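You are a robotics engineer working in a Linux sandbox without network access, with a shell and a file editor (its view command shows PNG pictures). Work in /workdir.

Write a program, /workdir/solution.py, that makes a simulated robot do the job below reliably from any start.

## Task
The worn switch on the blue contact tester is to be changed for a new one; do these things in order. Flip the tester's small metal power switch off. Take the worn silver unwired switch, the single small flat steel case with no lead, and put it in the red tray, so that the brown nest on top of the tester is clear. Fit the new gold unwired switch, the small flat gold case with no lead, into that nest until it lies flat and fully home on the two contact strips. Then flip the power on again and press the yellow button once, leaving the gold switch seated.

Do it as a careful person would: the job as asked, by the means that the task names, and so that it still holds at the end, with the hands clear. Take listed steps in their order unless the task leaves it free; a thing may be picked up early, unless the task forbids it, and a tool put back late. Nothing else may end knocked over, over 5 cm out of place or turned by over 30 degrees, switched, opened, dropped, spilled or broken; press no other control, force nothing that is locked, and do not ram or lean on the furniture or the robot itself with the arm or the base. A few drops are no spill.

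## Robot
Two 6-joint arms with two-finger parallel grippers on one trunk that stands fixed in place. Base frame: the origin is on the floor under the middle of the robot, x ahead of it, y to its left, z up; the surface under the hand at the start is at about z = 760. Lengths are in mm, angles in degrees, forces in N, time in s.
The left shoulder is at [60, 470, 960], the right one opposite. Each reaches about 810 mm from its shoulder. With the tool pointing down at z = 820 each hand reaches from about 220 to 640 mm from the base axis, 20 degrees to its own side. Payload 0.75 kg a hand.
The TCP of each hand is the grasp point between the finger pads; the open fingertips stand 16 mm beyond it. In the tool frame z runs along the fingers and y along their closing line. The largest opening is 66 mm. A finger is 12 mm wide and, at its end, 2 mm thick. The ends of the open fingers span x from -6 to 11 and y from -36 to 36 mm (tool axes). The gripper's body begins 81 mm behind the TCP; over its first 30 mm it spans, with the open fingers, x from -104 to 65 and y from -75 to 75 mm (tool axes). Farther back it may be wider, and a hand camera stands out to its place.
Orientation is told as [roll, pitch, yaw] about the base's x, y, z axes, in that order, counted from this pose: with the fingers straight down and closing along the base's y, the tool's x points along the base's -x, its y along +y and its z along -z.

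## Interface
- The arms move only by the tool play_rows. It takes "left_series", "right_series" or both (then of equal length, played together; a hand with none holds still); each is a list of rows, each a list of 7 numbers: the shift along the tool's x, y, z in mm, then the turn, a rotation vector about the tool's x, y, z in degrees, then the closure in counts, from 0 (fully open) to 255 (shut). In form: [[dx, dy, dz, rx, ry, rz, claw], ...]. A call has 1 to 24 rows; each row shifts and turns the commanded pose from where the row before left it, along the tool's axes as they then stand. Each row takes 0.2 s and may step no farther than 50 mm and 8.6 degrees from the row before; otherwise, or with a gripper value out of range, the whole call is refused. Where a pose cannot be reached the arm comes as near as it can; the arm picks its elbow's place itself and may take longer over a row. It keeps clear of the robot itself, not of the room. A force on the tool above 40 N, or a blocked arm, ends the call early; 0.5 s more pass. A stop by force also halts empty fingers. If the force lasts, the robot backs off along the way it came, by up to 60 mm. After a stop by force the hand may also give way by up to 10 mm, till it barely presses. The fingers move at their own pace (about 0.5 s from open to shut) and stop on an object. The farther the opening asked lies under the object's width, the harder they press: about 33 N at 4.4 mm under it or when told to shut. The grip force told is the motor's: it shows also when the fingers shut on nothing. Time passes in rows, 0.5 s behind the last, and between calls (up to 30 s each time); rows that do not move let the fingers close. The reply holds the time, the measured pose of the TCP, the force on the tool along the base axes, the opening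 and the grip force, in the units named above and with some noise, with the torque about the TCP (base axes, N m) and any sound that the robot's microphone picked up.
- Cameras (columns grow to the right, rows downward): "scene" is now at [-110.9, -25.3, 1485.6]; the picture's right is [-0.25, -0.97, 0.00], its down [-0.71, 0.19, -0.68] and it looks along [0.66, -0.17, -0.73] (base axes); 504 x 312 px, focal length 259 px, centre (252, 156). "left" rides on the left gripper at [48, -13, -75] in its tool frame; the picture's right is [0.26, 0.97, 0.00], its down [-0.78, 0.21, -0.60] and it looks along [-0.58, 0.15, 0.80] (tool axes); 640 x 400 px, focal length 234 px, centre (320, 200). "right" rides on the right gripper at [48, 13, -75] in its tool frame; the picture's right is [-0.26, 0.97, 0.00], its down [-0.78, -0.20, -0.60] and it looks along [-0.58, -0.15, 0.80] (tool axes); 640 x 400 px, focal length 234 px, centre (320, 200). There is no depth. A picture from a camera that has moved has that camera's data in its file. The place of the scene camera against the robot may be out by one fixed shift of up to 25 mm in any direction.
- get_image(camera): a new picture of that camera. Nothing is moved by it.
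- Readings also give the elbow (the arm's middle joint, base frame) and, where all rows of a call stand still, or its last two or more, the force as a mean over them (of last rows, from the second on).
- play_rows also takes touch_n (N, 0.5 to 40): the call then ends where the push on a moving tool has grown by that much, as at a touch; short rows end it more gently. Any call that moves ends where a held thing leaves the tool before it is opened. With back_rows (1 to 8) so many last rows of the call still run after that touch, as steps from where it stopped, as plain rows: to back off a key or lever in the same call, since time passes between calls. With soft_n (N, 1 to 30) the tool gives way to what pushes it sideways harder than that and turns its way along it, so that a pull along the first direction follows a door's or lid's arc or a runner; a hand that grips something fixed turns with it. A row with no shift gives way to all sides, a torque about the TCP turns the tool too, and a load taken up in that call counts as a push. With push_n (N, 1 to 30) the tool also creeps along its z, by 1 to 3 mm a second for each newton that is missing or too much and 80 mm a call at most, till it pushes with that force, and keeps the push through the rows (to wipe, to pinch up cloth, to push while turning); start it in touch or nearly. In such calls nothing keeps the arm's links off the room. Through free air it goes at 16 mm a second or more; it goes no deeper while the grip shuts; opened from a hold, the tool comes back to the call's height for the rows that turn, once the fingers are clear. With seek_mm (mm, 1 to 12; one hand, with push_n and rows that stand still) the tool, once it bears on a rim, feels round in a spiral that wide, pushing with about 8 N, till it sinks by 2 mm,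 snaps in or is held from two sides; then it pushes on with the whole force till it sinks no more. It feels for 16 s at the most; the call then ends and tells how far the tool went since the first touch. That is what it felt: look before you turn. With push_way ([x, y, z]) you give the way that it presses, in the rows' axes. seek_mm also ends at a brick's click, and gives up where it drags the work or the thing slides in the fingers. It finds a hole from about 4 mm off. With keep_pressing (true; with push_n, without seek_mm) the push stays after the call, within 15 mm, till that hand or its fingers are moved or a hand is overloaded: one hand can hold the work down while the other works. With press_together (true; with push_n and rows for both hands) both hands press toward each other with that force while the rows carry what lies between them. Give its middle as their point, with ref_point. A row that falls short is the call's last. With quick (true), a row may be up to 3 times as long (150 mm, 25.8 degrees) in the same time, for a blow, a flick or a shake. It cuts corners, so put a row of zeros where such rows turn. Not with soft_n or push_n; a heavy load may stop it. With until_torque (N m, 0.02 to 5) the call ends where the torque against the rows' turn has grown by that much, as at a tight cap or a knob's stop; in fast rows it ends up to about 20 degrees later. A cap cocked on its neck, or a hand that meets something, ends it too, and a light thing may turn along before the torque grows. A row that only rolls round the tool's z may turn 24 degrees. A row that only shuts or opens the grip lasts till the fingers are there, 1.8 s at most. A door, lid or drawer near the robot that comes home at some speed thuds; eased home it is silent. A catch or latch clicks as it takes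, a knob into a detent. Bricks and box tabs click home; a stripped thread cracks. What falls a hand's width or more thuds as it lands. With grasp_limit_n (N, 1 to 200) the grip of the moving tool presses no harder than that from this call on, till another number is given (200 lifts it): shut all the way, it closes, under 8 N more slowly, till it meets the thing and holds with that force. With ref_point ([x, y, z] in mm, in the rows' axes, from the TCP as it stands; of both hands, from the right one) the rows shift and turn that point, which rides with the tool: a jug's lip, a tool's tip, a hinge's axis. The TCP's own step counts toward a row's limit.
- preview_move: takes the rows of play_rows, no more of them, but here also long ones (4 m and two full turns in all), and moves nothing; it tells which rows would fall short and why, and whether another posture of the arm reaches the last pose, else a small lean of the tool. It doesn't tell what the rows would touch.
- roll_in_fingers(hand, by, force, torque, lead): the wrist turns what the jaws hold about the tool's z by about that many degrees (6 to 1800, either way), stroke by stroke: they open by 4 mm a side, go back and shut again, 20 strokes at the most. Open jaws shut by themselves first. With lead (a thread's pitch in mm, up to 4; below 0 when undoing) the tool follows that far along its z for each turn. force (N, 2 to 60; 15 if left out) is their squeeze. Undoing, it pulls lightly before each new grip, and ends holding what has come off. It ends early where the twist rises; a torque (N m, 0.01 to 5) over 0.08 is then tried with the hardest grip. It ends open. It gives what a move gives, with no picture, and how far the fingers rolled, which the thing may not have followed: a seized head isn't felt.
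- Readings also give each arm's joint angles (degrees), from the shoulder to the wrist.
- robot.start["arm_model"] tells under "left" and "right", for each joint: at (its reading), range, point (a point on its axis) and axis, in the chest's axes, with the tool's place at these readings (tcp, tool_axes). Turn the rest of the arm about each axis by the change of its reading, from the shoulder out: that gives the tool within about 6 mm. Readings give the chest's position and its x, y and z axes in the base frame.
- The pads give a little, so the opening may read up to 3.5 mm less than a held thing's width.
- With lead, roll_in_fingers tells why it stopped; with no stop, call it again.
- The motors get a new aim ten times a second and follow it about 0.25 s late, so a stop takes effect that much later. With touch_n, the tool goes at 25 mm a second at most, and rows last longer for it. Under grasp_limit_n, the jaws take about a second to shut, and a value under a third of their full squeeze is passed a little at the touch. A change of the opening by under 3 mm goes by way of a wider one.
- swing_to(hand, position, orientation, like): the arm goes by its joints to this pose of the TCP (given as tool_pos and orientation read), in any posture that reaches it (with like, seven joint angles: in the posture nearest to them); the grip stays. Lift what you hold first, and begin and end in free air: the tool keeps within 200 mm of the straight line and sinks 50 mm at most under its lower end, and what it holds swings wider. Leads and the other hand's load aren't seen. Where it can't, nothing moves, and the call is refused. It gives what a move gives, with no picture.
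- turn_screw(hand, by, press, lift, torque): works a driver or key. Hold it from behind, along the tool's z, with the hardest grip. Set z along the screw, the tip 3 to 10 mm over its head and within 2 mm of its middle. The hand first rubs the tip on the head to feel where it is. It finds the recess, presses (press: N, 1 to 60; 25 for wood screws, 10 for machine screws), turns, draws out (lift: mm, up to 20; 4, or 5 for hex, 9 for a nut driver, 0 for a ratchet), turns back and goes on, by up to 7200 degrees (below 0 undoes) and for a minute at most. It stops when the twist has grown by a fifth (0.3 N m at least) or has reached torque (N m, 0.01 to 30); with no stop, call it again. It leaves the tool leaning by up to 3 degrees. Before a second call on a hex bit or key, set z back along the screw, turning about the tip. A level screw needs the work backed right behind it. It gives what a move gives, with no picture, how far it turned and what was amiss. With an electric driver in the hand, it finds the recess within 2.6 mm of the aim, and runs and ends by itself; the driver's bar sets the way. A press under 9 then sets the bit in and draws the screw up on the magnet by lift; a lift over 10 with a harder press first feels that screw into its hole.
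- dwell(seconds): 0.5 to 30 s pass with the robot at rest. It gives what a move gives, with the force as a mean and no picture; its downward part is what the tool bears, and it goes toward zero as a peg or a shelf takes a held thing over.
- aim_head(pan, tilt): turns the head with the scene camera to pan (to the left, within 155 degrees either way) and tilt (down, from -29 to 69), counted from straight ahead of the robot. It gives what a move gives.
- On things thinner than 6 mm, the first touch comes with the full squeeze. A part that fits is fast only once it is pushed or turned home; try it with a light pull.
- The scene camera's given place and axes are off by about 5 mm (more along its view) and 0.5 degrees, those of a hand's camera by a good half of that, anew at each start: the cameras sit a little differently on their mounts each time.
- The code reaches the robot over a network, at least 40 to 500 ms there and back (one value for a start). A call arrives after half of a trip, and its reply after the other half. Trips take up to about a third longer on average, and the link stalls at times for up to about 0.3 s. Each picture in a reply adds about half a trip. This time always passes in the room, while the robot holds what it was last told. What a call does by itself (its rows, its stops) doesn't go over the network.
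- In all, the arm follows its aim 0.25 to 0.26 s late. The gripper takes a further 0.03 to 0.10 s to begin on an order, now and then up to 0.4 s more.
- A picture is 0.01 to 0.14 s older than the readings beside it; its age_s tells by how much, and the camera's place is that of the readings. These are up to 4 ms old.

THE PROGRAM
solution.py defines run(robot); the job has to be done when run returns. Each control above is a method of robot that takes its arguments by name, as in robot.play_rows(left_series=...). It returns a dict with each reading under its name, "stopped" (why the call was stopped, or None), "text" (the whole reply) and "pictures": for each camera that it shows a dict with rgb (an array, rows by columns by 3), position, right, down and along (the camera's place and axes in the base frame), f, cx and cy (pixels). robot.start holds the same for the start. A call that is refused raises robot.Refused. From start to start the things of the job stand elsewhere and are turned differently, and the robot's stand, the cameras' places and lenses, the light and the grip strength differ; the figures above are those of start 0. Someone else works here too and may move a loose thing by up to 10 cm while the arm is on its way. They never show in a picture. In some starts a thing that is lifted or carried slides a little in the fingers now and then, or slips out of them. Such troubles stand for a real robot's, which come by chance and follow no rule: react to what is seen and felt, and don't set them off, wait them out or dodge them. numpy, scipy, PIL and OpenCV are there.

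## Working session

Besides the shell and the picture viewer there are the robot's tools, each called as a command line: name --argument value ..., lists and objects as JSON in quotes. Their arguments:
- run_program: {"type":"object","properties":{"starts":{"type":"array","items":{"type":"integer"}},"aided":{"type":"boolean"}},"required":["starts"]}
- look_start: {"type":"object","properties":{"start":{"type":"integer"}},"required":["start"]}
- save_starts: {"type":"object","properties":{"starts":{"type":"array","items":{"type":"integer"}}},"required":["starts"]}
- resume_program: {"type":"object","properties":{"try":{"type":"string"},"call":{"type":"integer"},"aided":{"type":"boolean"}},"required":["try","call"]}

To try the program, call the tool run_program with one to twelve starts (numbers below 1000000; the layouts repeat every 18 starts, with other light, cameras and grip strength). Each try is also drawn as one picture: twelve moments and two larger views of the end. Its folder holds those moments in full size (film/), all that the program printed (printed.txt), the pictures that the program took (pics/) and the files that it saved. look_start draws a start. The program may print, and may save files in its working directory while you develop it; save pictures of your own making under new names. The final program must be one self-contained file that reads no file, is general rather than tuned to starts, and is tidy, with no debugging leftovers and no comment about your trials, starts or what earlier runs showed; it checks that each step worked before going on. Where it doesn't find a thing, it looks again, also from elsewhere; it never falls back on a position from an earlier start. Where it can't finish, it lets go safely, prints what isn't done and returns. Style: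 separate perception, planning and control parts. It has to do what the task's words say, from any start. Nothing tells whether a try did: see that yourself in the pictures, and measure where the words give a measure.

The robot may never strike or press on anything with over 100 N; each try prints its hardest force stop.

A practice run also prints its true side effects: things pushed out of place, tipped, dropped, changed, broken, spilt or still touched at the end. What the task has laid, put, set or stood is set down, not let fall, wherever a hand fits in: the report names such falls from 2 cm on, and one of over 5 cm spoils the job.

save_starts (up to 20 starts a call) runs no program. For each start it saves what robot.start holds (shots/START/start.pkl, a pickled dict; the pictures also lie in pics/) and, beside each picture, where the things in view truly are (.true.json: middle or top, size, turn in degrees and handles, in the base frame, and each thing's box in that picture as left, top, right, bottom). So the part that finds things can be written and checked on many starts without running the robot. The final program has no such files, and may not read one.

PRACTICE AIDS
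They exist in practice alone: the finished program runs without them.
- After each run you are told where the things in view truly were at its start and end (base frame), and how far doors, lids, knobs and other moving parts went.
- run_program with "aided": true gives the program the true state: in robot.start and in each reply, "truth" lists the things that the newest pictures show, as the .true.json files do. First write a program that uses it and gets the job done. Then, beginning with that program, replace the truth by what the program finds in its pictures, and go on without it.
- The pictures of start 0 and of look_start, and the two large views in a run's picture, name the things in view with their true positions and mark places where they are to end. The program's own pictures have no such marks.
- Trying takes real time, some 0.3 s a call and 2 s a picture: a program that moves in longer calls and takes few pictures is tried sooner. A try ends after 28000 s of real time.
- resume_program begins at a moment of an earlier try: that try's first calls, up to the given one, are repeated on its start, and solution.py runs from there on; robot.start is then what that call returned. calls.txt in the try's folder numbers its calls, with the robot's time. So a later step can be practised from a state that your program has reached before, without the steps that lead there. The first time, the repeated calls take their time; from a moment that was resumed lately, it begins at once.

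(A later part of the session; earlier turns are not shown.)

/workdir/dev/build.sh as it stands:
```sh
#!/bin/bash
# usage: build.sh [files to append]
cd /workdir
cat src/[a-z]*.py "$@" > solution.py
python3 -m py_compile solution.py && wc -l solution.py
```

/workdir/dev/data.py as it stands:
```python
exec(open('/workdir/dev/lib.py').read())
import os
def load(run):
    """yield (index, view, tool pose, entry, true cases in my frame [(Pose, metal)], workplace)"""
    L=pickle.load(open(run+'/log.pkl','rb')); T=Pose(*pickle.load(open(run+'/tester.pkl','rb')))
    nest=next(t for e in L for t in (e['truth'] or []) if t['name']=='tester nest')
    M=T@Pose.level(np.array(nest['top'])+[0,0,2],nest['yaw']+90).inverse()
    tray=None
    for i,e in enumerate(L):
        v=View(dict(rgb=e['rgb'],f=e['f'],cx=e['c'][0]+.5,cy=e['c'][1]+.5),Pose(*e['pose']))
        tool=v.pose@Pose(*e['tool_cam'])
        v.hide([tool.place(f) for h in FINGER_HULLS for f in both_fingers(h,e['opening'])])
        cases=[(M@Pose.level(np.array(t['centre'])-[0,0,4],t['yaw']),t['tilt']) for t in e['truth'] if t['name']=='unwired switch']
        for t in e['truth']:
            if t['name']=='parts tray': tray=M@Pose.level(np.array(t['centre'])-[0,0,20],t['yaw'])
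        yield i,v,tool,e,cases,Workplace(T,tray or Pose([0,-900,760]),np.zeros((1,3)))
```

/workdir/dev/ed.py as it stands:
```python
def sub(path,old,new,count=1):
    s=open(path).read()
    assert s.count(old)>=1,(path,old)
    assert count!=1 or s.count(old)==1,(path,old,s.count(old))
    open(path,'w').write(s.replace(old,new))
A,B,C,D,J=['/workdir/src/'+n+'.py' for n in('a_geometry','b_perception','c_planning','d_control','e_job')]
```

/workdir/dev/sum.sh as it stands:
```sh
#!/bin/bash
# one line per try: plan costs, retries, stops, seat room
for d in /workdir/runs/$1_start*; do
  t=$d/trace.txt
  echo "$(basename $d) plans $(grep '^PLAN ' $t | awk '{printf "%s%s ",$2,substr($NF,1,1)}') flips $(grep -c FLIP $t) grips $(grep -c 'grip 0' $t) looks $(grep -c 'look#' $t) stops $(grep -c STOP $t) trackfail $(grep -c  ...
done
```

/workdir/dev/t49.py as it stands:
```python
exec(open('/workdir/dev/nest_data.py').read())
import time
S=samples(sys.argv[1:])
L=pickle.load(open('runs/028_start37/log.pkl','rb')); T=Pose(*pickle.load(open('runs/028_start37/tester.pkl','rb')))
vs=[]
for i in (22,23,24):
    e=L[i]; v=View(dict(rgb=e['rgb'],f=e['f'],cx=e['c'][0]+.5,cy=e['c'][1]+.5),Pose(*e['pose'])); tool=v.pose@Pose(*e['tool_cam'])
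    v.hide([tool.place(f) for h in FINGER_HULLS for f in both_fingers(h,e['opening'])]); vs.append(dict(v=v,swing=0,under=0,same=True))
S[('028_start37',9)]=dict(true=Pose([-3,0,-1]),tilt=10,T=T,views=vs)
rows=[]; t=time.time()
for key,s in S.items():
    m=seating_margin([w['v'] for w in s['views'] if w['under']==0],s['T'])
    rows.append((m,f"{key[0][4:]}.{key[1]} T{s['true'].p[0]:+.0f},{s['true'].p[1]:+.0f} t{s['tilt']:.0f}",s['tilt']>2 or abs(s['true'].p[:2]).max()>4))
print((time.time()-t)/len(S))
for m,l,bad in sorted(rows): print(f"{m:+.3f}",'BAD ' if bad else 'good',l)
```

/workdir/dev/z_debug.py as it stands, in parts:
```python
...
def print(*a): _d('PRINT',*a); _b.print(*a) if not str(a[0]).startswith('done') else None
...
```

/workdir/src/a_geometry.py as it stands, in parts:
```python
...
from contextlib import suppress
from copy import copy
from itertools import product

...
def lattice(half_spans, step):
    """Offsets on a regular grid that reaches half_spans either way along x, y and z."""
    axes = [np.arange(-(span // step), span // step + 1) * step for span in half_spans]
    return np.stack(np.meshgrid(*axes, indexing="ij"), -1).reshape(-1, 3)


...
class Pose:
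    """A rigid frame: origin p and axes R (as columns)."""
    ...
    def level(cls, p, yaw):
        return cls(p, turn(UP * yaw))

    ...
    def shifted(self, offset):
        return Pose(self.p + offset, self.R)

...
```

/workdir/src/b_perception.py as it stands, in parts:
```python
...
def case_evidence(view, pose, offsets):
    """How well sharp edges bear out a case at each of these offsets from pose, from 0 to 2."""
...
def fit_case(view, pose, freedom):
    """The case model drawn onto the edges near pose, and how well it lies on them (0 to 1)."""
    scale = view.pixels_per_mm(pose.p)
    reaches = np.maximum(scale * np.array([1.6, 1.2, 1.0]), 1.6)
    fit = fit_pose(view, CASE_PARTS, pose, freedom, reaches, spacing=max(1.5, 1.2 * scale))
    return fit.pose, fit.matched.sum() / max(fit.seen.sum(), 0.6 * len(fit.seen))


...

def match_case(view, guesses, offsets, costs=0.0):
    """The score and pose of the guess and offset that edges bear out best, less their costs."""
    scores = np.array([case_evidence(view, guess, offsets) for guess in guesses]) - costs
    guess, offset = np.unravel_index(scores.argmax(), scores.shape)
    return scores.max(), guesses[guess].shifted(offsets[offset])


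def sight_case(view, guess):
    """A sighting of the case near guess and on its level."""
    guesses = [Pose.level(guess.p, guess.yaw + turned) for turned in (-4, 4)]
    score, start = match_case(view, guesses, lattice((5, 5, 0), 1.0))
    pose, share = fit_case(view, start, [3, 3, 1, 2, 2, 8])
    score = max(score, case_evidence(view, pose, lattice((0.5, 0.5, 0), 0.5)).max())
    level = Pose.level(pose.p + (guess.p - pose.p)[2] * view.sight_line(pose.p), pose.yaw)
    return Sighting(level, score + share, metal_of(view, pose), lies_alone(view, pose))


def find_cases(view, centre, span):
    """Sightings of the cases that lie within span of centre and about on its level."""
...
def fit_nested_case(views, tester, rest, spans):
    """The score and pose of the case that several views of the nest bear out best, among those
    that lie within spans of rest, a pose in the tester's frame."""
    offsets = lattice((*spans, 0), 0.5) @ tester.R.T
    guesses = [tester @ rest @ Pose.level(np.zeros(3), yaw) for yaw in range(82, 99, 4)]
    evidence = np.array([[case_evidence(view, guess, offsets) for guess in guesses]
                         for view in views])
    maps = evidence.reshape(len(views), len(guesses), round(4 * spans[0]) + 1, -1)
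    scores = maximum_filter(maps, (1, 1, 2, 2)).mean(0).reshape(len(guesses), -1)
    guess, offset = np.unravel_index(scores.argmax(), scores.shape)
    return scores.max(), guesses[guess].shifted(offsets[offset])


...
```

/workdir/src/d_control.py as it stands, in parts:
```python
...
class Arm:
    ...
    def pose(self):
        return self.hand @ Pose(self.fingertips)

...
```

```bash
cd /workdir && cat > /tmp/e4.py <<'EOF'
exec(open('/workdir/dev/ed.py').read())
sub(A,'from copy import copy\n','')
s=open(B).read()
a=s.index('def match_case'); b=s.index('    pose, share = fit_case(view, start, [3, 3, 1')
new='''def sight_case(view, guess):
    """A sighting of the case near guess and on its level."""
    guesses = [Pose.level(guess.p, guess.yaw + turned) for turned in (-4, 4)]
    offsets = lattice((5, 5, 0), 1.0)
    score, start = best_match([case_evidence(view, pose, offsets) for pose in guesses],
                              guesses, offsets)
'''
s=s[:a]+'''def best_match(scores, guesses, offsets):
    """The top score in a table of guesses (rows) and their offsets (columns), and its pose."""
    guess, offset = np.unravel_index(np.argmax(scores), np.shape(scores))
    return np.max(scores), guesses[guess].shifted(offsets[offset])


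'''+new+s[b:]
open(B,'w').write(s)
sub(B,'''    scores = maximum_filter(maps, (1, 1, 2, 2)).mean(0).reshape(len(guesses), -1)
    guess, offset = np.unravel_index(scores.argmax(), scores.shape)
    return scores.max(), guesses[guess].shifted(offsets[offset])
''','''    scores = maximum_filter(maps, (1, 1, 2, 2)).mean(0)  # each view may be out by a step
    return best_match(scores.reshape(len(guesses), -1), guesses, offsets)
''')
EOF
python3 /tmp/e4.py && dev/build.sh dev/z_debug.py && python3 dev/lint.py; python3 dev/t49.py 029 | tail -9; python3 - <<'EOF'
exec(open('/workdir/dev/data.py').read())
n=0
for i,v,tool,e,cases,W in load('/workdir/runs/029_start21'):
    for c in e['calls']:
        if not isinstance(c[0],str) and n<3: n+=1; print([(s.pose.p,round(s.quality,2),s.metal) for s in find_cases(v,*c)])
EOF
```

```text
1872 solution.py
-0.049 BAD  start21.7 T-1,-3 t5
-0.035 good start36.0 T-2,-1 t0
-0.017 BAD  start26.3 T-4,+1 t10
+0.007 good start36.3 T-2,+1 t0
+0.020 good start17.1 T+0,+0 t0
+0.036 good start36.1 T-2,+1 t0
+0.106 good start21.0 T-3,+0 t0
+0.108 good start21.1 T-1,+0 t0
+0.118 good start21.3 T-2,-1 t0
[(array([617.45, 197.68, 760.  ]), np.float64(1.73), 'silver')]
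[(array([505.16, 226.33, 832.  ]), np.float64(1.87), 'silver'), (array([493.05, 367.9 , 832.  ]), np.float64(1.78), 'silver')]
[(array([510.36, 225.71, 822.8 ]), np.float64(1.87), 'silver'), (array([564.69, 267.82, 822.8 ]), np.float64(1.76), 'silver')]
```

run_program --starts '[51,52,53,54,56,57,58,59,60,61,62,73]'

```text
start 51: the program ran to its end; ended at 442 s after 217 calls; force stops 0; side effects: spare was dropped, not set down; unwired switch was let fall 10 cm into its place; picture: runs/031_start51/film.png
truly, at the start (base frame, mm): unwired switch middle [550.0, 65.0, 836.0], turned -90.0 degrees; red parts tray top [370.0, -170.0, 763.0], turned -90.0 degrees; unwired switch middle [390.0, 50.0, 764.0], turned -90.0 degrees; tester nest top [550.0, 82.0, 830.0], turned -90.0 degrees; test button middle [547.0, 10.0, 827.0], slid to -0.0 (shut 0.0, open 4.0); parts tray middle [370.0, -170.0, 780.0], turned -90.0 degrees; heat dial middle [564.0, -281.0, 845.0], turned to 0.0 degrees (shut 0.0, open 180.0); cooling fan switch middle [560.0, -336.0, 852.0], turned to -18.0 degrees (shut -18.0, open 18.0); wired switch middle [364.0, 399.0, 843.0], turned -47.0 degrees; wired switch middle [377.0, 450.0, 805.0], turned -159.0 degrees; switch bunch middle [523.0, 380.0, 789.0], turned -90.0 degrees; white sleeve bunch middle [525.0, 408.0, 822.0], turned -87.0 degrees
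truly, at the end (base frame, mm): tester power switch middle [543.0, -43.0, 839.0], turned to -18.0 degrees (shut -18.0, open 18.0); unwired switch middle [378.0, 142.0, 764.0], turned -155.0 degrees; red parts tray top [370.0, -170.0, 763.0], turned -90.0 degrees; unwired switch middle [390.0, 50.0, 764.0], turned -90.0 degrees; tester nest top [550.0, 82.0, 830.0], turned -90.0 degrees; test button middle [547.0, 10.0, 827.0], slid to -0.0 (shut 0.0, open 4.0); wired switch middle [396.0, 494.0, 858.0], turned -72.0 degrees; wired switch middle [378.0, 546.0, 870.0], turned -100.0 degrees; wired switch middle [451.0, 516.0, 858.0], turned -91.0 degrees; white sleeve bunch middle [525.0, 408.0, 822.0], turned -87.0 degrees; switch bunch middle [513.0, 459.0, 821.0], turned -90.0 degrees; steel case middle [333.0, 513.0, 764.0], turned -106.0 degrees; cooling fan switch middle [560.0, -336.0, 852.0], turned to -18.0 degrees (shut -18.0, open 18.0); parts tray middle [370.0, -170.0, 780.0], turned -90.0 degrees; switch bunch middle [523.0, 380.0, 789.0], turned -90.0 degrees; heat dial middle [564.0, -281.0, 845.0], turned to 0.0 degrees (shut 0.0, open 180.0)
truly, parts that move: test button slides from 0 (shut) to 4 (open) mm: -0 at the start, -0 to -0 on the way, -0 at the end; heat dial turns from 0 (shut) to 180 (open) degrees: 0 at the start, 0 to 0 on the way, 0 at the end; cooling fan switch turns from -18 (shut) to 18 (open) degrees: -18 at the start, -18 to -18 on the way, -18 at the end; tester power switch turns from -18 (shut) to 18 (open) degrees: 18 at the start, -18 to 18 on the way, -18 at the end
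silver switch: the case slipped from the fingers; looking again
stopped because the silver switch was not found; not done: put the silver switch in the red tray, seat the gold switch in the nest, switch the power on, press the yellow button

start 52: the program ran to its end; ended at 201 s after 128 calls; force stops 0; side effects: none; picture: runs/031_start52/film.png
truly, at the start (base frame, mm): unwired switch middle [505.0, 97.0, 836.0], turned 62.0 degrees; red parts tray top [356.0, -97.0, 763.0], turned 64.0 degrees; unwired switch middle [280.0, 42.0, 764.0], turned -171.0 degrees; tester nest top [500.0, 82.0, 830.0], turned -90.0 degrees; test button middle [497.0, 10.0, 827.0], slid to -0.0 (shut 0.0, open 4.0); wired switch middle [314.0, 399.0, 843.0], turned -47.0 degrees; switch bunch middle [473.0, 380.0, 789.0], turned -90.0 degrees; white sleeve bunch middle [475.0, 408.0, 822.0], turned -87.0 degrees; switch bunch middle [536.0, 332.0, 805.0], turned -90.0 degrees; wired switch middle [327.0, 450.0, 805.0], turned -159.0 degrees; switch bunch middle [464.0, 459.0, 821.0], turned -90.0 degrees; white sleeve bunch middle [540.0, 379.0, 828.0], turned -91.0 degrees; wired switch middle [346.0, 494.0, 858.0], turned -72.0 degrees; parts tray middle [356.0, -97.0, 780.0], turned 64.0 degrees; steel case middle [267.0, 431.0, 764.0], turned -110.0 degrees; wired switch middle [401.0, 516.0, 858.0], turned -91.0 degrees
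truly, at the end (base frame, mm): tester power switch middle [501.0, -43.0, 839.0], turned to 18.0 degrees (shut -18.0, open 18.0); unwired switch middle [359.0, -98.0, 768.0], turned 61.0 degrees; red parts tray top [357.0, -98.0, 763.0], turned 64.0 degrees; unwired switch middle [499.0, 82.0, 834.0], turned -89.0 degrees; tester nest top [500.0, 82.0, 830.0], turned -90.0 degrees; test button middle [497.0, 10.0, 827.0], slid to -0.0 (shut 0.0, open 4.0); wired switch middle [314.0, 399.0, 843.0], turned -47.0 degrees; wired switch middle [346.0, 494.0, 858.0], turned -72.0 degrees; wired switch middle [328.0, 546.0, 870.0], turned -100.0 degrees; wired switch middle [401.0, 516.0, 858.0], turned -91.0 degrees; wired switch middle [386.0, 548.0, 857.0], turned -75.0 degrees; steel case middle [267.0, 431.0, 764.0], turned -110.0 degrees; white sleeve bunch middle [475.0, 408.0, 822.0], turned -87.0 degrees; switch bunch middle [464.0, 459.0, 821.0], turned -90.0 degrees; wired switch middle [310.0, 513.0, 789.0], turned -81.0 degrees; cooling fan switch middle [510.0, -336.0, 852.0], turned to -18.0 degrees (shut -18.0, open 18.0)
truly, parts that move: test button slides from 0 (shut) to 4 (open) mm: -0 at the start, -0 to 4 on the way, -0 at the end; heat dial turns from 0 (shut) to 180 (open) degrees: 0 at the start, 0 to 0 on the way, 0 at the end; tester power switch turns from -18 (shut) to 18 (open) degrees: 18 at the start, -18 to 18 on the way, 18 at the end; cooling fan switch turns from -18 (shut) to 18 (open) degrees: -18 at the start, -18 to -18 on the way, -18 at the end

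start 53: the program ran to its end; ended at 315 s after 232 calls; force stops 0; side effects: none; picture: runs/031_start53/film.png
truly, at the start (base frame, mm): unwired switch middle [495.0, 33.0, 835.0], turned 8.0 degrees; red parts tray top [353.0, -190.0, 763.0], turned 159.0 degrees; unwired switch middle [354.0, 53.0, 764.0], turned -107.0 degrees; tester nest top [500.0, 32.0, 830.0], turned -90.0 degrees; test button middle [497.0, -40.0, 827.0], slid to -0.0 (shut 0.0, open 4.0); wired switch middle [314.0, 349.0, 843.0], turned -47.0 degrees; parts tray middle [353.0, -190.0, 780.0], turned 159.0 degrees; switch bunch middle [473.0, 330.0, 789.0], turned -90.0 degrees; switch bunch middle [536.0, 282.0, 805.0], turned -90.0 degrees; white sleeve bunch middle [475.0, 358.0, 822.0], turned -87.0 degrees; wired switch middle [327.0, 400.0, 805.0], turned -159.0 degrees; wired switch middle [346.0, 444.0, 858.0], turned -72.0 degrees; switch bunch middle [464.0, 409.0, 821.0], turned -90.0 degrees; white sleeve bunch middle [540.0, 329.0, 828.0], turned -91.0 degrees
truly, at the end (base frame, mm): tester power switch middle [501.0, -93.0, 839.0], turned to 18.0 degrees (shut -18.0, open 18.0); unwired switch middle [354.0, -188.0, 768.0], turned 60.0 degrees; red parts tray top [355.0, -189.0, 763.0], turned 159.0 degrees; unwired switch middle [501.0, 31.0, 834.0], turned -91.0 degrees; tester nest top [500.0, 32.0, 830.0], turned -90.0 degrees; test button middle [497.0, -40.0, 827.0], slid to -0.0 (shut 0.0, open 4.0); wired switch middle [346.0, 444.0, 858.0], turned -72.0 degrees; wired switch middle [328.0, 496.0, 870.0], turned -100.0 degrees; wired switch middle [401.0, 466.0, 858.0], turned -91.0 degrees; wired switch middle [386.0, 498.0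, 857.0], turned -75.0 degrees; switch bunch middle [464.0, 409.0, 821.0], turned -90.0 degrees; white sleeve bunch middle [475.0, 358.0, 822.0], turned -87.0 degrees; switch lead middle [464.0, 472.0, 845.0]; steel case middle [283.0, 463.0, 764.0], turned -106.0 degrees; cooling fan switch middle [510.0, -386.0, 852.0], turned to -18.0 degrees (shut -18.0, open 18.0); switch lead middle [488.0, 454.0, 843.0]
truly, parts that move: test button slides from 0 (shut) to 4 (open) mm: -0 at the start, -0 to 4 on the way, -0 at the end; tester power switch turns from -18 (shut) to 18 (open) degrees: 18 at the start, -18 to 18 on the way, 18 at the end; heat dial turns from 0 (shut) to 180 (open) degrees: 0 at the start, 0 to 0 on the way, 0 at the end; cooling fan switch turns from -18 (shut) to 18 (open) degrees: -18 at the start, -18 to -18 on the way, -18 at the end
silver switch: the case was not seen there; looking again

start 54: the program ran to its end; ended at 258 s after 125 calls; force stops 0; side effects: none; picture: runs/031_start54/film.png
truly, at the start (base frame, mm): unwired switch middle [500.0, 65.0, 836.0], turned -90.0 degrees; red parts tray top [320.0, -170.0, 763.0], turned -90.0 degrees; unwired switch middle [340.0, 50.0, 764.0], turned -90.0 degrees; tester nest top [500.0, 82.0, 830.0], turned -90.0 degrees; parts tray middle [320.0, -170.0, 780.0], turned -90.0 degrees; heat dial middle [514.0, -281.0, 845.0], turned to 0.0 degrees (shut 0.0, open 180.0); wired switch middle [314.0, 399.0, 843.0], turned -47.0 degrees; cooling fan switch middle [510.0, -336.0, 852.0], turned to -18.0 degrees (shut -18.0, open 18.0); switch bunch middle [473.0, 380.0, 789.0], turned -90.0 degrees; white sleeve bunch middle [475.0, 408.0, 822.0],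 turned -87.0 degrees; switch bunch middle [536.0, 332.0, 805.0], turned -90.0 degrees; wired switch middle [327.0, 450.0, 805.0], turned -159.0 degrees; switch bunch middle [463.0, 459.0, 821.0], turned -90.0 degrees; white sleeve bunch middle [540.0, 379.0, 828.0], turned -91.0 degrees; wired switch middle [346.0, 494.0, 858.0], turned -72.0 degrees; wired switch middle [401.0, 516.0, 858.0], turned -91.0 degrees
truly, at the end (base frame, mm): tester power switch middle [501.0, -43.0, 839.0], turned to 18.0 degrees (shut -18.0, open 18.0); unwired switch middle [326.0, -146.0, 768.0], turned 178.0 degrees; red parts tray top [321.0, -173.0, 763.0], turned -90.0 degrees; unwired switch middle [500.0, 82.0, 834.0], turned -90.0 degrees; tester nest top [500.0, 82.0, 830.0], turned -90.0 degrees; test button middle [497.0, 10.0, 827.0], slid to -0.0 (shut 0.0, open 4.0); wired switch middle [346.0, 494.0, 858.0], turned -72.0 degrees; wired switch middle [328.0, 546.0, 870.0], turned -100.0 degrees; wired switch middle [401.0, 516.0, 858.0], turned -91.0 degrees; wired switch middle [386.0, 548.0, 857.0], turned -75.0 degrees; white sleeve bunch middle [475.0, 408.0, 822.0], turned -87.0 degrees; switch bunch middle [463.0, 459.0, 821.0], turned -90.0 degrees; switch bunch middle [473.0, 380.0, 789.0], turned -90.0 degrees; cooling fan switch middle [510.0, -336.0, 852.0], turned to -18.0 degrees (shut -18.0, open 18.0); steel case middle [283.0, 513.0, 764.0], turned -106.0 degrees; heat dial middle [514.0, -281.0, 845.0], turned to 0.0 degrees (shut 0.0, open 180.0)
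truly, parts that move: heat dial turns from 0 (shut) to 180 (open) degrees: 0 at the start, 0 to 0 on the way, 0 at the end; cooling fan switch turns from -18 (shut) to 18 (open) degrees: -18 at the start, -18 to -18 on the way, -18 at the end; tester power switch turns from -18 (shut) to 18 (open) degrees: 18 at the start, -18 to 18 on the way, 18 at the end; test button slides from 0 (shut) to 4 (open) mm: -0 at the start, -0 to 4 on the way, -0 at the end

start 56: the program ran to its end; ended at 195 s after 142 calls; force stops 0; side effects: none; picture: runs/031_start56/film.png
truly, at the start (base frame, mm): tester power switch middle [501.0, 7.0, 839.0], turned to 18.0 degrees (shut -18.0, open 18.0); unwired switch middle [500.0, 115.0, 836.0], turned -90.0 degrees; red parts tray top [320.0, -120.0, 763.0], turned -90.0 degrees; unwired switch middle [340.0, 100.0, 764.0], turned -90.0 degrees; tester nest top [500.0, 132.0, 830.0], turned -90.0 degrees; test button middle [497.0, 60.0, 827.0], slid to -0.0 (shut 0.0, open 4.0); parts tray middle [320.0, -120.0, 780.0], turned -90.0 degrees; wired switch middle [314.0, 449.0, 843.0], turned -47.0 degrees; heat dial middle [514.0, -231.0, 845.0], turned to 0.0 degrees (shut 0.0, open 180.0); switch bunch middle [536.0, 382.0, 805.0], turned -90.0 degrees; switch bunch middle [473.0, 430.0, 789.0], turned -90.0 degrees; white sleeve bunch middle [475.0, 458.0, 822.0], turned -87.0 degrees; white sleeve bunch middle [540.0, 429.0, 828.0], turned -91.0 degrees; wired switch middle [327.0, 500.0, 805.0], turned -159.0 degrees; switch bunch middle [464.0, 509.0, 821.0], turned -90.0 degrees; wired switch middle [346.0, 544.0, 858.0], turned -72.0 degrees
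truly, at the end (base frame, mm): tester power switch middle [501.0, 7.0, 839.0], turned to 18.0 degrees (shut -18.0, open 18.0); unwired switch middle [323.0, -125.0, 768.0], turned 179.0 degrees; red parts tray top [320.0, -120.0, 763.0], turned -90.0 degrees; unwired switch middle [500.0, 132.0, 834.0], turned -89.0 degrees; tester nest top [500.0, 132.0, 830.0], turned -90.0 degrees; test button middle [497.0, 60.0, 827.0], slid to -0.0 (shut 0.0, open 4.0); wired switch middle [314.0, 449.0, 843.0], turned -47.0 degrees; wired switch middle [346.0, 544.0, 858.0], turned -72.0 degrees; wired switch middle [327.0, 500.0, 805.0], turned -159.0 degrees; wired switch middle [332.0, 588.0, 862.0], turned -76.0 degrees; wired switch middle [328.0, 596.0, 870.0], turned -100.0 degrees; white sleeve bunch middle [475.0, 458.0, 822.0], turned -87.0 degrees; wired switch middle [401.0, 566.0, 858.0], turned -91.0 degrees; switch bunch middle [464.0, 509.0, 821.0], turned -90.0 degrees; steel case middle [267.0, 481.0, 764.0], turned -110.0 degrees; cooling fan switch middle [510.0, -286.0, 852.0], turned to -18.0 degrees (shut -18.0, open 18.0)
truly, parts that move: tester power switch turns from -18 (shut) to 18 (open) degrees: 18 at the start, -18 to 18 on the way, 18 at the end; test button slides from 0 (shut) to 4 (open) mm: -0 at the start, -0 to 4 on the way, -0 at the end; heat dial turns from 0 (shut) to 180 (open) degrees: 0 at the start, 0 to 0 on the way, 0 at the end; cooling fan switch turns from -18 (shut) to 18 (open) degrees: -18 at the start, -18 to -18 on the way, -18 at the end
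silver switch: the case slipped from the fingers; looking again

start 57: the program ran to its end; ended at 228 s after 154 calls; force stops 0; side effects: none; picture: runs/031_start57/film.png
truly, at the start (base frame, mm): tester power switch middle [501.0, 107.0, 839.0], turned to 18.0 degrees (shut -18.0, open 18.0); unwired switch middle [500.0, 215.0, 836.0], turned -90.0 degrees; red parts tray top [320.0, -20.0, 763.0], turned -90.0 degrees; unwired switch middle [340.0, 200.0, 764.0], turned -90.0 degrees; tester nest top [500.0, 232.0, 830.0], turned -90.0 degrees; test button middle [497.0, 160.0, 827.0], slid to -0.0 (shut 0.0, open 4.0); parts tray middle [320.0, -20.0, 780.0], turned -90.0 degrees; heat dial middle [514.0, -131.0, 845.0], turned to 0.0 degrees (shut 0.0, open 180.0); cooling fan switch middle [510.0, -186.0, 852.0], turned to -18.0 degrees (shut -18.0, open 18.0); wired switch middle [314.0, 549.0, 843.0], turned -47.0 degrees; switch bunch middle [536.0, 482.0, 805.0], turned -90.0 degrees; switch bunch middle [473.0, 530.0, 789.0], turned -90.0 degrees; white sleeve bunch middle [475.0, 558.0, 822.0], turned -87.0 degrees; white sleeve bunch middle [540.0, 529.0, 828.0], turned -91.0 degrees; switch bunch middle [464.0, 609.0, 821.0], turned -90.0 degrees; wired switch middle [327.0, 600.0, 805.0], turned -159.0 degrees
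truly, at the end (base frame, mm): tester power switch middle [501.0, 107.0, 839.0], turned to 18.0 degrees (shut -18.0, open 18.0); unwired switch middle [321.0, -25.0, 768.0], turned -120.0 degrees; red parts tray top [320.0, -20.0, 763.0], turned -90.0 degrees; unwired switch middle [500.0, 232.0, 834.0], turned -90.0 degrees; tester nest top [500.0, 232.0, 830.0], turned -90.0 degrees; test button middle [497.0, 160.0, 827.0], slid to -0.0 (shut 0.0, open 4.0); wired switch middle [314.0, 549.0, 843.0], turned -47.0 degrees; white sleeve bunch middle [475.0, 558.0, 822.0], turned -87.0 degrees; wired switch middle [346.0, 644.0, 858.0], turned -72.0 degrees; switch bunch middle [473.0, 530.0, 789.0], turned -90.0 degrees; heat dial middle [514.0, -131.0, 845.0], turned to 0.0 degrees (shut 0.0, open 180.0); switch bunch middle [464.0, 609.0, 821.0], turned -90.0 degrees; switch bunch middle [536.0, 482.0, 805.0], turned -90.0 degrees; white sleeve bunch middle [540.0, 529.0, 828.0], turned -91.0 degrees; wired switch middle [401.0, 666.0, 858.0], turned -91.0 degrees; wired switch middle [328.0, 696.0, 870.0], turned -100.0 degrees
truly, parts that move: tester power switch turns from -18 (shut) to 18 (open) degrees: 18 at the start, -18 to 18 on the way, 18 at the end; test button slides from 0 (shut) to 4 (open) mm: -0 at the start, -0 to 4 on the way, -0 at the end; heat dial turns from 0 (shut) to 180 (open) degrees: 0 at the start, 0 to 0 on the way, 0 at the end; cooling fan switch turns from -18 (shut) to 18 (open) degrees: -18 at the start, -18 to -18 on the way, -18 at the end

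start 58: the program ran to its end; ended at 187 s after 140 calls; force stops 0; side effects: none; picture: runs/031_start58/film.png
truly, at the start (base frame, mm): tester power switch middle [551.0, 107.0, 839.0], turned to 18.0 degrees (shut -18.0, open 18.0); unwired switch middle [562.0, 239.0, 836.0], turned -126.0 degrees; red parts tray top [418.0, 73.0, 763.0], turned 125.0 degrees; unwired switch middle [322.0, 285.0, 764.0], turned 101.0 degrees; tester nest top [550.0, 232.0, 830.0], turned -90.0 degrees; test button middle [547.0, 160.0, 827.0], slid to -0.0 (shut 0.0, open 4.0); parts tray middle [418.0, 73.0, 780.0], turned 125.0 degrees; heat dial middle [564.0, -131.0, 845.0], turned to 0.0 degrees (shut 0.0, open 180.0); cooling fan switch middle [560.0, -186.0, 852.0], turned to -18.0 degrees (shut -18.0, open 18.0); wired switch middle [364.0, 549.0, 843.0], turned -47.0 degrees
truly, at the end (base frame, mm): tester power switch middle [551.0, 107.0, 839.0], turned to 18.0 degrees (shut -18.0, open 18.0); unwired switch middle [422.0, 71.0, 768.0], turned -125.0 degrees; red parts tray top [420.0, 71.0, 763.0], turned 125.0 degrees; unwired switch middle [550.0, 232.0, 834.0], turned 90.0 degrees; tester nest top [550.0, 232.0, 830.0], turned -90.0 degrees; test button middle [547.0, 160.0, 827.0], slid to -0.0 (shut 0.0, open 4.0); wired switch middle [364.0, 549.0, 843.0], turned -47.0 degrees; wired switch middle [396.0, 644.0, 858.0], turned -72.0 degrees; steel case middle [317.0, 581.0, 764.0], turned -110.0 degrees; white sleeve bunch middle [525.0, 558.0, 822.0], turned -87.0 degrees; switch bunch middle [523.0, 530.0, 789.0], turned -90.0 degrees; wired switch middle [382.0, 688.0, 862.0], turned -76.0 degrees; switch bunch middle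 [514.0, 609.0, 821.0], turned -90.0 degrees; wired switch middle [378.0, 696.0, 870.0], turned -100.0 degrees; wired switch middle [451.0, 666.0, 858.0], turned -91.0 degrees; wired switch middle [360.0, 663.0, 789.0], turned -81.0 degrees
truly, parts that move: tester power switch turns from -18 (shut) to 18 (open) degrees: 18 at the start, -18 to 18 on the way, 18 at the end; test button slides from 0 (shut) to 4 (open) mm: -0 at the start, -0 to 4 on the way, -0 at the end; heat dial turns from 0 (shut) to 180 (open) degrees: 0 at the start, 0 to 0 on the way, 0 at the end; cooling fan switch turns from -18 (shut) to 18 (open) degrees: -18 at the start, -18 to -18 on the way, -18 at the end

start 59: the program ran to its end; ended at 146 s after 110 calls; force stops 0; side effects: none; picture: runs/031_start59/film.png
truly, at the start (base frame, mm): tester power switch middle [501.0, 57.0, 839.0], turned to 18.0 degrees (shut -18.0, open 18.0); unwired switch middle [500.0, 165.0, 836.0], turned -90.0 degrees; red parts tray top [320.0, -70.0, 763.0], turned -90.0 degrees; unwired switch middle [340.0, 150.0, 764.0], turned -90.0 degrees; tester nest top [500.0, 182.0, 830.0], turned -90.0 degrees; test button middle [497.0, 110.0, 827.0], slid to -0.0 (shut 0.0, open 4.0); parts tray middle [320.0, -70.0, 780.0], turned -90.0 degrees; heat dial middle [514.0, -181.0, 845.0], turned to 0.0 degrees (shut 0.0, open 180.0); wired switch middle [314.0, 499.0, 843.0], turned -47.0 degrees
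truly, at the end (base frame, mm): tester power switch middle [501.0, 57.0, 839.0], turned to 18.0 degrees (shut -18.0, open 18.0); unwired switch middle [324.0, -68.0, 768.0], turned -124.0 degrees; red parts tray top [320.0, -70.0, 763.0], turned -90.0 degrees; unwired switch middle [500.0, 182.0, 834.0], turned -90.0 degrees; tester nest top [500.0, 182.0, 830.0], turned -90.0 degrees; test button middle [497.0, 110.0, 827.0], slid to -0.0 (shut 0.0, open 4.0); wired switch middle [314.0, 499.0, 843.0], turned -47.0 degrees; wired switch middle [346.0, 594.0, 858.0], turned -72.0 degrees; wired switch middle [327.0, 550.0, 805.0], turned -159.0 degrees; white sleeve bunch middle [475.0, 508.0, 822.0], turned -87.0 degrees; switch bunch middle [473.0, 480.0, 789.0], turned -90.0 degrees; switch bunch middle [464.0, 559.0, 821.0], turned -90.0 degrees; cooling fan switch middle [510.0, -236.0, 852.0], turned to -18.0 degrees (shut -18.0, open 18.0); steel case middle [267.0, 531.0, 764.0], turned -110.0 degrees; wired switch middle [401.0, 616.0, 858.0], turned -91.0 degrees; wired switch middle [332.0, 638.0, 862.0], turned -76.0 degrees
truly, parts that move: tester power switch turns from -18 (shut) to 18 (open) degrees: 18 at the start, -18 to 18 on the way, 18 at the end; test button slides from 0 (shut) to 4 (open) mm: -0 at the start, -0 to 4 on the way, -0 at the end; heat dial turns from 0 (shut) to 180 (open) degrees: 0 at the start, 0 to 0 on the way, 0 at the end; cooling fan switch turns from -18 (shut) to 18 (open) degrees: -18 at the start, -18 to -18 on the way, -18 at the end

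start 60: the program ran to its end; ended at 343 s after 268 calls; force stops 0; side effects: none; picture: runs/031_start60/film.png
truly, at the start (base frame, mm): tester power switch middle [501.0, -93.0, 839.0], turned to 18.0 degrees (shut -18.0, open 18.0); unwired switch middle [511.0, 37.0, 836.0], turned -70.0 degrees; red parts tray top [361.0, -174.0, 763.0], turned -114.0 degrees; unwired switch middle [263.0, -16.0, 764.0], turned 167.0 degrees; tester nest top [500.0, 32.0, 830.0], turned -90.0 degrees; parts tray middle [361.0, -174.0, 780.0], turned -114.0 degrees; wired switch middle [314.0, 349.0, 843.0], turned -47.0 degrees; heat dial middle [514.0, -331.0, 845.0], turned to 0.0 degrees (shut 0.0, open 180.0); switch bunch middle [473.0, 330.0, 789.0], turned -90.0 degrees; white sleeve bunch middle [475.0, 358.0, 822.0], turned -87.0 degrees; wired switch middle [327.0, 400.0, 805.0], turned -159.0 degrees; switch bunch middle [536.0, 282.0, 805.0], turned -90.0 degrees; wired switch middle [346.0, 444.0, 858.0], turned -72.0 degrees; steel case middle [267.0, 381.0, 764.0], turned -110.0 degrees; switch bunch middle [463.0, 409.0, 821.0], turned -90.0 degrees; white sleeve bunch middle [540.0, 329.0, 828.0], turned -91.0 degrees
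truly, at the end (base frame, mm): tester power switch middle [501.0, -93.0, 839.0], turned to 18.0 degrees (shut -18.0, open 18.0); unwired switch middle [367.0, -173.0, 768.0], turned -88.0 degrees; red parts tray top [363.0, -173.0, 763.0], turned -113.0 degrees; unwired switch middle [502.0, 32.0, 834.0], turned 90.0 degrees; tester nest top [500.0, 32.0, 830.0], turned -90.0 degrees; test button middle [497.0, -40.0, 827.0], slid to -0.0 (shut 0.0, open 4.0); wired switch middle [314.0, 349.0, 843.0], turned -47.0 degrees; wired switch middle [346.0, 444.0, 858.0], turned -72.0 degrees; wired switch middle [328.0, 496.0, 870.0], turned -100.0 degrees; wired switch middle [401.0, 466.0, 858.0], turned -91.0 degrees; wired switch middle [386.0, 498.0, 857.0], turned -75.0 degrees; wired switch middle [310.0, 463.0, 789.0], turned -81.0 degrees; steel case middle [267.0, 381.0, 764.0], turned -110.0 degrees; switch bunch middle [463.0, 409.0, 821.0], turned -90.0 degrees; white sleeve bunch middle [475.0, 358.0, 822.0], turned -87.0 degrees; cooling fan switch middle [510.0, -386.0, 852.0], turned to -18.0 degrees (shut -18.0, open 18.0)
truly, parts that move: tester power switch turns from -18 (shut) to 18 (open) degrees: 18 at the start, -18 to 18 on the way, 18 at the end; heat dial turns from 0 (shut) to 180 (open) degrees: 0 at the start, 0 to 0 on the way, 0 at the end; test button slides from 0 (shut) to 4 (open) mm: -0 at the start, -0 to 4 on the way, -0 at the end; cooling fan switch turns from -18 (shut) to 18 (open) degrees: -18 at the start, -18 to -18 on the way, -18 at the end
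gold switch: the case was not seen there; looking again

start 61: the program ran to its end; ended at 161 s after 122 calls; force stops 0; side effects: none; picture: runs/031_start61/film.png
truly, at the start (base frame, mm): tester power switch middle [501.0, 7.0, 839.0], turned to 18.0 degrees (shut -18.0, open 18.0); unwired switch middle [500.0, 115.0, 836.0], turned -90.0 degrees; red parts tray top [320.0, -120.0, 763.0], turned -90.0 degrees; unwired switch middle [340.0, 100.0, 764.0], turned -90.0 degrees; tester nest top [500.0, 132.0, 830.0], turned -90.0 degrees; parts tray middle [320.0, -120.0, 780.0], turned -90.0 degrees; heat dial middle [514.0, -231.0, 845.0], turned to 0.0 degrees (shut 0.0, open 180.0); cooling fan switch middle [510.0, -286.0, 852.0], turned to -18.0 degrees (shut -18.0, open 18.0); wired switch middle [314.0, 449.0, 843.0], turned -47.0 degrees; switch bunch middle [536.0, 382.0, 805.0], turned -90.0 degrees; switch bunch middle [473.0, 430.0, 789.0], turned -90.0 degrees; white sleeve bunch middle [475.0, 458.0, 822.0], turned -87.0 degrees; white sleeve bunch middle [540.0, 429.0, 828.0], turned -91.0 degrees; switch bunch middle [463.0, 509.0, 821.0], turned -90.0 degrees; wired switch middle [327.0, 500.0, 805.0], turned -159.0 degrees; wired switch middle [346.0, 544.0, 858.0], turned -72.0 degrees
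truly, at the end (base frame, mm): tester power switch middle [501.0, 7.0, 839.0], turned to 18.0 degrees (shut -18.0, open 18.0); unwired switch middle [316.0, -95.0, 768.0], turned 179.0 degrees; red parts tray top [320.0, -121.0, 763.0], turned -90.0 degrees; unwired switch middle [498.0, 133.0, 834.0], turned -90.0 degrees; tester nest top [500.0, 132.0, 830.0], turned -90.0 degrees; test button middle [497.0, 60.0, 827.0], slid to -0.0 (shut 0.0, open 4.0); wired switch middle [346.0, 544.0, 858.0], turned -72.0 degrees; wired switch middle [328.0, 596.0, 870.0], turned -100.0 degrees; wired switch middle [401.0, 566.0, 858.0], turned -91.0 degrees; white sleeve bunch middle [475.0, 458.0, 822.0], turned -87.0 degrees; switch bunch middle [463.0, 509.0, 821.0], turned -90.0 degrees; wired switch middle [386.0, 598.0, 857.0], turned -75.0 degrees; cooling fan switch middle [510.0, -286.0, 852.0], turned to -18.0 degrees (shut -18.0, open 18.0); switch bunch middle [473.0, 430.0, 789.0], turned -90.0 degrees; heat dial middle [514.0, -231.0, 845.0], turned to 0.0 degrees (shut 0.0, open 180.0); steel case middle [283.0, 563.0, 764.0], turned -106.0 degrees
truly, parts that move: tester power switch turns from -18 (shut) to 18 (open) degrees: 18 at the start, -18 to 18 on the way, 18 at the end; heat dial turns from 0 (shut) to 180 (open) degrees: 0 at the start, 0 to 0 on the way, 0 at the end; cooling fan switch turns from -18 (shut) to 18 (open) degrees: -18 at the start, -18 to -18 on the way, -18 at the end; test button slides from 0 (shut) to 4 (open) mm: -0 at the start, -0 to 4 on the way, -0 at the end

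start 62: the program ran to its end; ended at 383 s after 266 calls; force stops 0; side effects: none; picture: runs/031_start62/film.png
truly, at the start (base frame, mm): unwired switch middle [554.0, 70.0, 836.0], turned -45.0 degrees; red parts tray top [418.0, -228.0, 763.0], turned 160.0 degrees; unwired switch middle [369.0, -80.0, 764.0], turned 137.0 degrees; tester nest top [550.0, 82.0, 830.0], turned -90.0 degrees; test button middle [547.0, 10.0, 827.0], slid to -0.0 (shut 0.0, open 4.0); parts tray middle [418.0, -228.0, 780.0], turned 160.0 degrees; heat dial middle [564.0, -281.0, 845.0], turned to 0.0 degrees (shut 0.0, open 180.0); cooling fan switch middle [560.0, -336.0, 852.0], turned to -18.0 degrees (shut -18.0, open 18.0); wired switch middle [364.0, 399.0, 843.0], turned -47.0 degrees; wired switch middle [377.0, 450.0, 805.0], turned -159.0 degrees; steel case middle [317.0, 431.0, 764.0], turned -110.0 degrees
truly, at the end (base frame, mm): tester power switch middle [551.0, -43.0, 839.0], turned to 18.0 degrees (shut -18.0, open 18.0); unwired switch middle [417.0, -230.0, 768.0], turned -63.0 degrees; red parts tray top [418.0, -228.0, 763.0], turned 160.0 degrees; unwired switch middle [548.0, 83.0, 834.0], turned 91.0 degrees; tester nest top [550.0, 82.0, 830.0], turned -90.0 degrees; test button middle [547.0, 10.0, 827.0], slid to -0.0 (shut 0.0, open 4.0); wired switch middle [364.0, 399.0, 843.0], turned -47.0 degrees; wired switch middle [396.0, 494.0, 858.0], turned -72.0 degrees; wired switch middle [378.0, 546.0, 870.0], turned -100.0 degrees; wired switch middle [451.0, 516.0, 858.0], turned -91.0 degrees; steel case middle [317.0, 431.0, 764.0], turned -110.0 degrees; wired switch middle [436.0, 548.0, 857.0], turned -75.0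 degrees; wired switch middle [360.0, 513.0, 789.0], turned -81.0 degrees; white sleeve bunch middle [525.0, 408.0, 822.0], turned -87.0 degrees; switch bunch middle [513.0, 459.0, 821.0], turned -90.0 degrees; steel case middle [333.0, 513.0, 764.0], turned -106.0 degrees
truly, parts that move: test button slides from 0 (shut) to 4 (open) mm: -0 at the start, -0 to 4 on the way, -0 at the end; heat dial turns from 0 (shut) to 180 (open) degrees: 0 at the start, 0 to 0 on the way, 0 at the end; cooling fan switch turns from -18 (shut) to 18 (open) degrees: -18 at the start, -18 to -18 on the way, -18 at the end; tester power switch turns from -18 (shut) to 18 (open) degrees: 18 at the start, -18 to 18 on the way, 18 at the end

start 73: the program ran to its end; ended at 190 s after 134 calls; force stops 0; side effects: none; picture: runs/031_start73/film.png
truly, at the start (base frame, mm): tester power switch middle [501.0, -93.0, 839.0], turned to 18.0 degrees (shut -18.0, open 18.0); unwired switch middle [500.0, 15.0, 836.0], turned -90.0 degrees; red parts tray top [320.0, -220.0, 763.0], turned -90.0 degrees; unwired switch middle [340.0, 0.0, 764.0], turned -90.0 degrees; tester nest top [500.0, 32.0, 830.0], turned -90.0 degrees; test button middle [497.0, -40.0, 827.0], slid to -0.0 (shut 0.0, open 4.0); parts tray middle [320.0, -220.0, 780.0], turned -90.0 degrees; heat dial middle [514.0, -331.0, 845.0], turned to 0.0 degrees (shut 0.0, open 180.0); wired switch middle [314.0, 349.0, 843.0], turned -47.0 degrees; switch bunch middle [473.0, 330.0, 789.0], turned -90.0 degrees; white sleeve bunch middle [475.0, 358.0, 822.0], turned -87.0 degrees; switch bunch middle [536.0, 282.0, 805.0], turned -90.0 degrees; wired switch middle [327.0, 400.0, 805.0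], turned -159.0 degrees; wired switch middle [346.0, 444.0, 858.0], turned -72.0 degrees
truly, at the end (base frame, mm): tester power switch middle [501.0, -93.0, 839.0], turned to 18.0 degrees (shut -18.0, open 18.0); unwired switch middle [328.0, -220.0, 768.0], turned 153.0 degrees; red parts tray top [321.0, -220.0, 763.0], turned -90.0 degrees; unwired switch middle [500.0, 32.0, 834.0], turned -89.0 degrees; tester nest top [500.0, 32.0, 830.0], turned -90.0 degrees; test button middle [497.0, -40.0, 827.0], slid to -0.0 (shut 0.0, open 4.0); wired switch middle [314.0, 349.0, 843.0], turned -47.0 degrees; wired switch middle [346.0, 444.0, 858.0], turned -72.0 degrees; wired switch middle [328.0, 496.0, 870.0], turned -100.0 degrees; wired switch middle [331.0, 488.0, 862.0], turned -76.0 degrees; wired switch middle [401.0, 466.0, 858.0], turned -91.0 degrees; wired switch middle [386.0, 498.0, 857.0], turned -75.0 degrees; wired switch middle [310.0, 463.0, 789.0], turned -81.0 degrees; steel case middle [267.0, 381.0, 764.0], turned -110.0 degrees; cooling fan switch middle [510.0, -386.0, 852.0], turned to -18.0 degrees (shut -18.0, open 18.0); switch bunch middle [463.0, 409.0, 821.0], turned -90.0 degrees
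truly, parts that move: tester power switch turns from -18 (shut) to 18 (open) degrees: 18 at the start, -18 to 18 on the way, 18 at the end; test button slides from 0 (shut) to 4 (open) mm: -0 at the start, -0 to 4 on the way, -0 at the end; heat dial turns from 0 (shut) to 180 (open) degrees: 0 at the start, 0 to 0 on the way, 0 at the end; cooling fan switch turns from -18 (shut) to 18 (open) degrees: -18 at the start, -18 to -18 on the way, -18 at the end
```

```bash
cd /workdir; dev/sum.sh 031; grep -h PEAK runs/031*/trace.txt | tr '\n' ' '; sed -n '/^LOCATE/,$p' runs/031_start51/trace.txt | grep -v "move \|grip 66\|correct" | cut -c1-170 | head -90
```

```text
031_start51 plans 56h 6d infd infd infd infd  flips 1 grips 2 looks 86 stops 1 trackfail 6 room  clicks 1 thud 0
031_start52 plans 40d 76d  flips 2 grips 3 looks 31 stops 0 trackfail 0 room 0.18  clicks 3 thud 0
031_start53 plans 46h 86d 100d 103d 103d 103d  flips 2 grips 6 looks 64 stops 0 trackfail 0 room -0.03 -0.03 -0.06 -0.03  clicks 3 thud 0
031_start54 plans 102d 68d  flips 2 grips 3 looks 31 stops 0 trackfail 0 room 0.13  clicks 3 thud 0
031_start56 plans 56d 72d 59d  flips 2 grips 4 looks 34 stops 1 trackfail 0 room 0.17  clicks 3 thud 1
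031_start57 plans 12d 55d 54d  flips 2 grips 4 looks 40 stops 0 trackfail 0 room -0.01 0.09  clicks 3 thud 0
031_start58 plans 6d 67d 55d  flips 2 grips 4 looks 37 stops 0 trackfail 0 room -0.00 0.25  clicks 3 thud 0
031_start59 plans 23d 56d  flips 2 grips 3 looks 29 stops 0 trackfail 0 room 0.10  clicks 3 thud 0
031_start60 plans 92d 118d 16h 107d 100d 100d 101d  flips 2 grips 8 looks 66 stops 0 trackfail 0 room -0.02 -0.12 -0.08 -0.01  clicks 3 thud 0
031_start61 plans 43d 59d  flips 2 grips 3 looks 30 stops 0 trackfail 0 room 0.11  clicks 3 thud 0
031_start62 plans 39h 8d 116d 97d 98d  flips 2 grips 9 looks 57 stops 0 trackfail 0 room -0.00 -0.03 0.01  clicks 3 thud 0
031_start73 plans 79d 96d  flips 2 grips 3 looks 33 stops 0 trackfail 0 room 0.02  clicks 3 thud 0
PEAK ['242132'] PEAK ['189412'] PEAK ['218604'] PEAK ['189440'] PEAK ['189560'] PEAK ['191828'] PEAK ['189888'] PEAK ['181116'] PEAK ['222248'] PEAK ['182376'] PEAK ['213476'] PEAK ['202964'] LOCATE silver
 look#6 r tip[-79.3 -57.2  71.1] h45 l30 w66.0
  cases 832 | [  1.5 -16.7   0. ] y89.9 t0.0 q1.90 silver crowded
  cases 823 | [ 11.  -10.1  -9.2] y90.4 t0.0 q1.80 silver crowded
FOUND [  1.5 -16.7   0. ] y89.9 t0.0 q1.90 silver
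PLAN 56 ('left', -1, 32, 'skew', 0) handover
  fingers left [-2.5  1.   1.4] mount err [-0.3 -0.2  0.1]
 look#7 l tip[-95.3 -13.2 114.9] h-30 l19 w66.0
  fingers left [-2.6  0.9  1.5] mount err [ 0.  -0.1 -0. ]
 look#8 l tip[-52.2 -28.6  69.9] h-30 l19 w66.0
PICK
  grip 48 l tip[-52.9 -29.7  70.9] h-30 l19 w48.0
 look#9 l tip[  1.9 -17.6  24.9] h-2 l32 w48.0
  cases 832 | [  1.  -17.2   0. ] y89.5 t0.0 q1.62 silver crowded
  cases 823 | [25.3  8.4 -9.2] y5.4 t0.0 q1.51 silver crowded
 look#10 l tip[  0.2 -17.1  13.2] h-1 l31 w48.0
  cases 832 | [  0.5 -17.    0. ] y93.1 t0.0 q1.69 silver crowded
  grip 48 l tip[  0.1 -17.4  13.5] h-1 l31 w48.0
  grip 0 l tip[  1.2 -17.1   7.1] h3 l32 w22.6
LAY_ASIDE
  touch 1.127719485974012
LET_GO
  grip 33 l tip[-213.6 -104.3  -65.5] h-1 l32 w32.8
LOCATE silver
  fingers left [-2.6  0.9  1.5] mount err [-0.1 -0.1  0.7]
 look#11 l tip[-292.8 -124.5   42. ] h-0 l10 w65.6
  cases 760 | [-161.5  -33.2  -72. ] y87.8 t0.0 q1.78 gold  | [-214.5 -105.5  -72. ] y88.9 t0.0 q1.70 silver 
 look#12 l tip[-239.3 -103.1   42.4] h-15 l10 w65.6
  cases 760 | [-213.4 -105.5  -72. ] y90.1 t0.0 q2.14 silver  | [-159.7  -33.3  -72. ] y87.9 t0.0 q1.82 gold 
FOUND [-213.4 -105.5  -72. ] y90.1 t0.0 q2.14 silver
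PLAN 6 ('right', -1, 0, 'skew', 0) direct
PICK
  grip 48 r tip[-272.7 -443.5  211.1] h0 l1 w48.0
 look#13 r tip[-213.9 -107.8  -44.6] h-1 l1 w48.0
  cases 760 | [-213.7 -104.   -72. ] y90.4 t0.0 q1.95 silver 
 look#14 r tip[-214.3 -104.3  -60.4] h-1 l0 w48.0
  cases 760 | [-213.8 -103.8  -72. ] y90.4 t0.0 q1.95 silver 
  touch 0.08563399145111816
  grip 48 r tip[-213.3 -103.3  -71.9] h-1 l0 w47.6
  grip 0 r tip[-212.5 -103.5  -67.1] h-1 l1 w22.8
LAY_IN_TRAY
  STOP stopped in row 13 (right hand): the held thing left the tool; the commanded pose is now the measured one [] [-13.0, -13.1, -1.0]
PRINT silver switch: the case slipped from the fingers; looking again
UNBURDEN
LET_GO
LOCATE silver
 look#15 r tip[-234.6 -179.5   42.8] h0 l0 w66.0
  tray [-176.2 -251.6  -72. ] y91.4 t0.0
 look#16 r tip[-181.6 -180.1   43.7] h-0 l0 w66.0
  tray [-180.2 -251.7  -72. ] y91.4 t0.0
  cases 763 | [ -28.7 -171.4  -69. ] y178.7 t0.0 q1.68 silver 
 look#17 r tip[-306.5 -214.1   43. ] h30 l0 w66.0
  tray [-176.2 -251.6  -72. ] y91.4 t0.0
 look#18 r tip[-238.3  -71.4   42.4] h-15 l10 w66.0
 look#19 r tip[-209.8 -312.3   43. ] h45 l1 w66.0
  tray [-178.2 -251.7  -72. ] y91.4 t0.0
 look#20 r tip[-127.7 -179.6   41.6] h0 l0 w66.0
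  tray [-180.2 -249.7  -72. ] y91.4 t0.0
  cases 760 | [ -25.5 -172.3  -72. ] y176.9 t0.0 q1.64 silver  | [ -16.9 -201.2  -72. ] y-2.5 t0.0 q1.49 silver crowded
  cases 832 | [   8.  -252.8    0. ] y89.5 t0.0 q1.89 glare 
  cases 823 | [  21.6 -256.9   -9.2] y89.5 t0.0 q1.89 glare 
 look#21 r tip[-185.7 -177.6   40.9] h0 l0 w66.0
  tray [-178.2 -249.7  -72. ] y91.4 t0.0
  cases 763 | [ -28.3 -171.6  -69. ] y178.9 t0.0 q1.81 silver 
 look#22 r tip[-254.3 -275.8   45.3] h30 l1 w66.0
  tray [-180.2 -249.7  -72. ] y91.4 t0.0
FOUND [ -25.2 -171.7  -72. ] y178.9 t0.0 q1.81 silver
PLAN inf None direct
LOCATE silver
 look#23 r tip[-234.6 -183.    44.4] h1 l0 w66.0
  tray [-178.2 -249.7  -72. ] y91.4 t0.0
 look#24 r tip[-104.4 -154.8   42.2] h-0 l10 w66.0
  TRACK FAIL 7.639505154166181
  TRACK FAIL 30
 look#25 r tip[-104.2 -154.7   42.3] h-0 l10 w66.0
  cases 760 | [ -24.9 -173.1  -72. ] y-7.8 t0.0 q1.59 silver 
 look#26 r tip[-179.5 -208.8   42. ] h30 l0 w66.0
  tray [-178.2 -249.7  -72. ] y91.4 t0.0
 look#27 r tip[-278.6 -152.    42.9] h-45 l1 w66.0
  tray [-178.2 -249.7  -72. ] y91.4 t0.0
 look#28 r tip[-214.8 -135.5   43.2] h45 l0 w66.0
  cases 760 | [-159.   -31.1  -72. ] y89.4 t0.0 q2.06 gold 
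 look#29 r tip[-215.  -272.7   43.6] h0 l0 w66.0
  tray [-180.1 -253.7  -72. ] y91.4 t0.0
 look#30 r tip[-127.  -179.7   42.3] h-0 l0 w66.0
  tray [-178.2 -251.7  -72. ] y91.4 t0.0
  cases 760 | [ -26.5 -172.3  -72. ] y177.6 t0.0 q1.61 silver  | [ -15.1 -201.7  -72. ] y-4.4 t0.0 q1.52 silver crowded
  cases 832 | [   8.8 -252.2    0. ] y89.4 t0.0 q1.96 glare 
  cases 823 | [  22.1 -257.1   -9.2] y89.3 t0.0 q1.92 glare 
 look#31 r tip[-186.1 -206.1   41.6] h30 l0 w66.0
```

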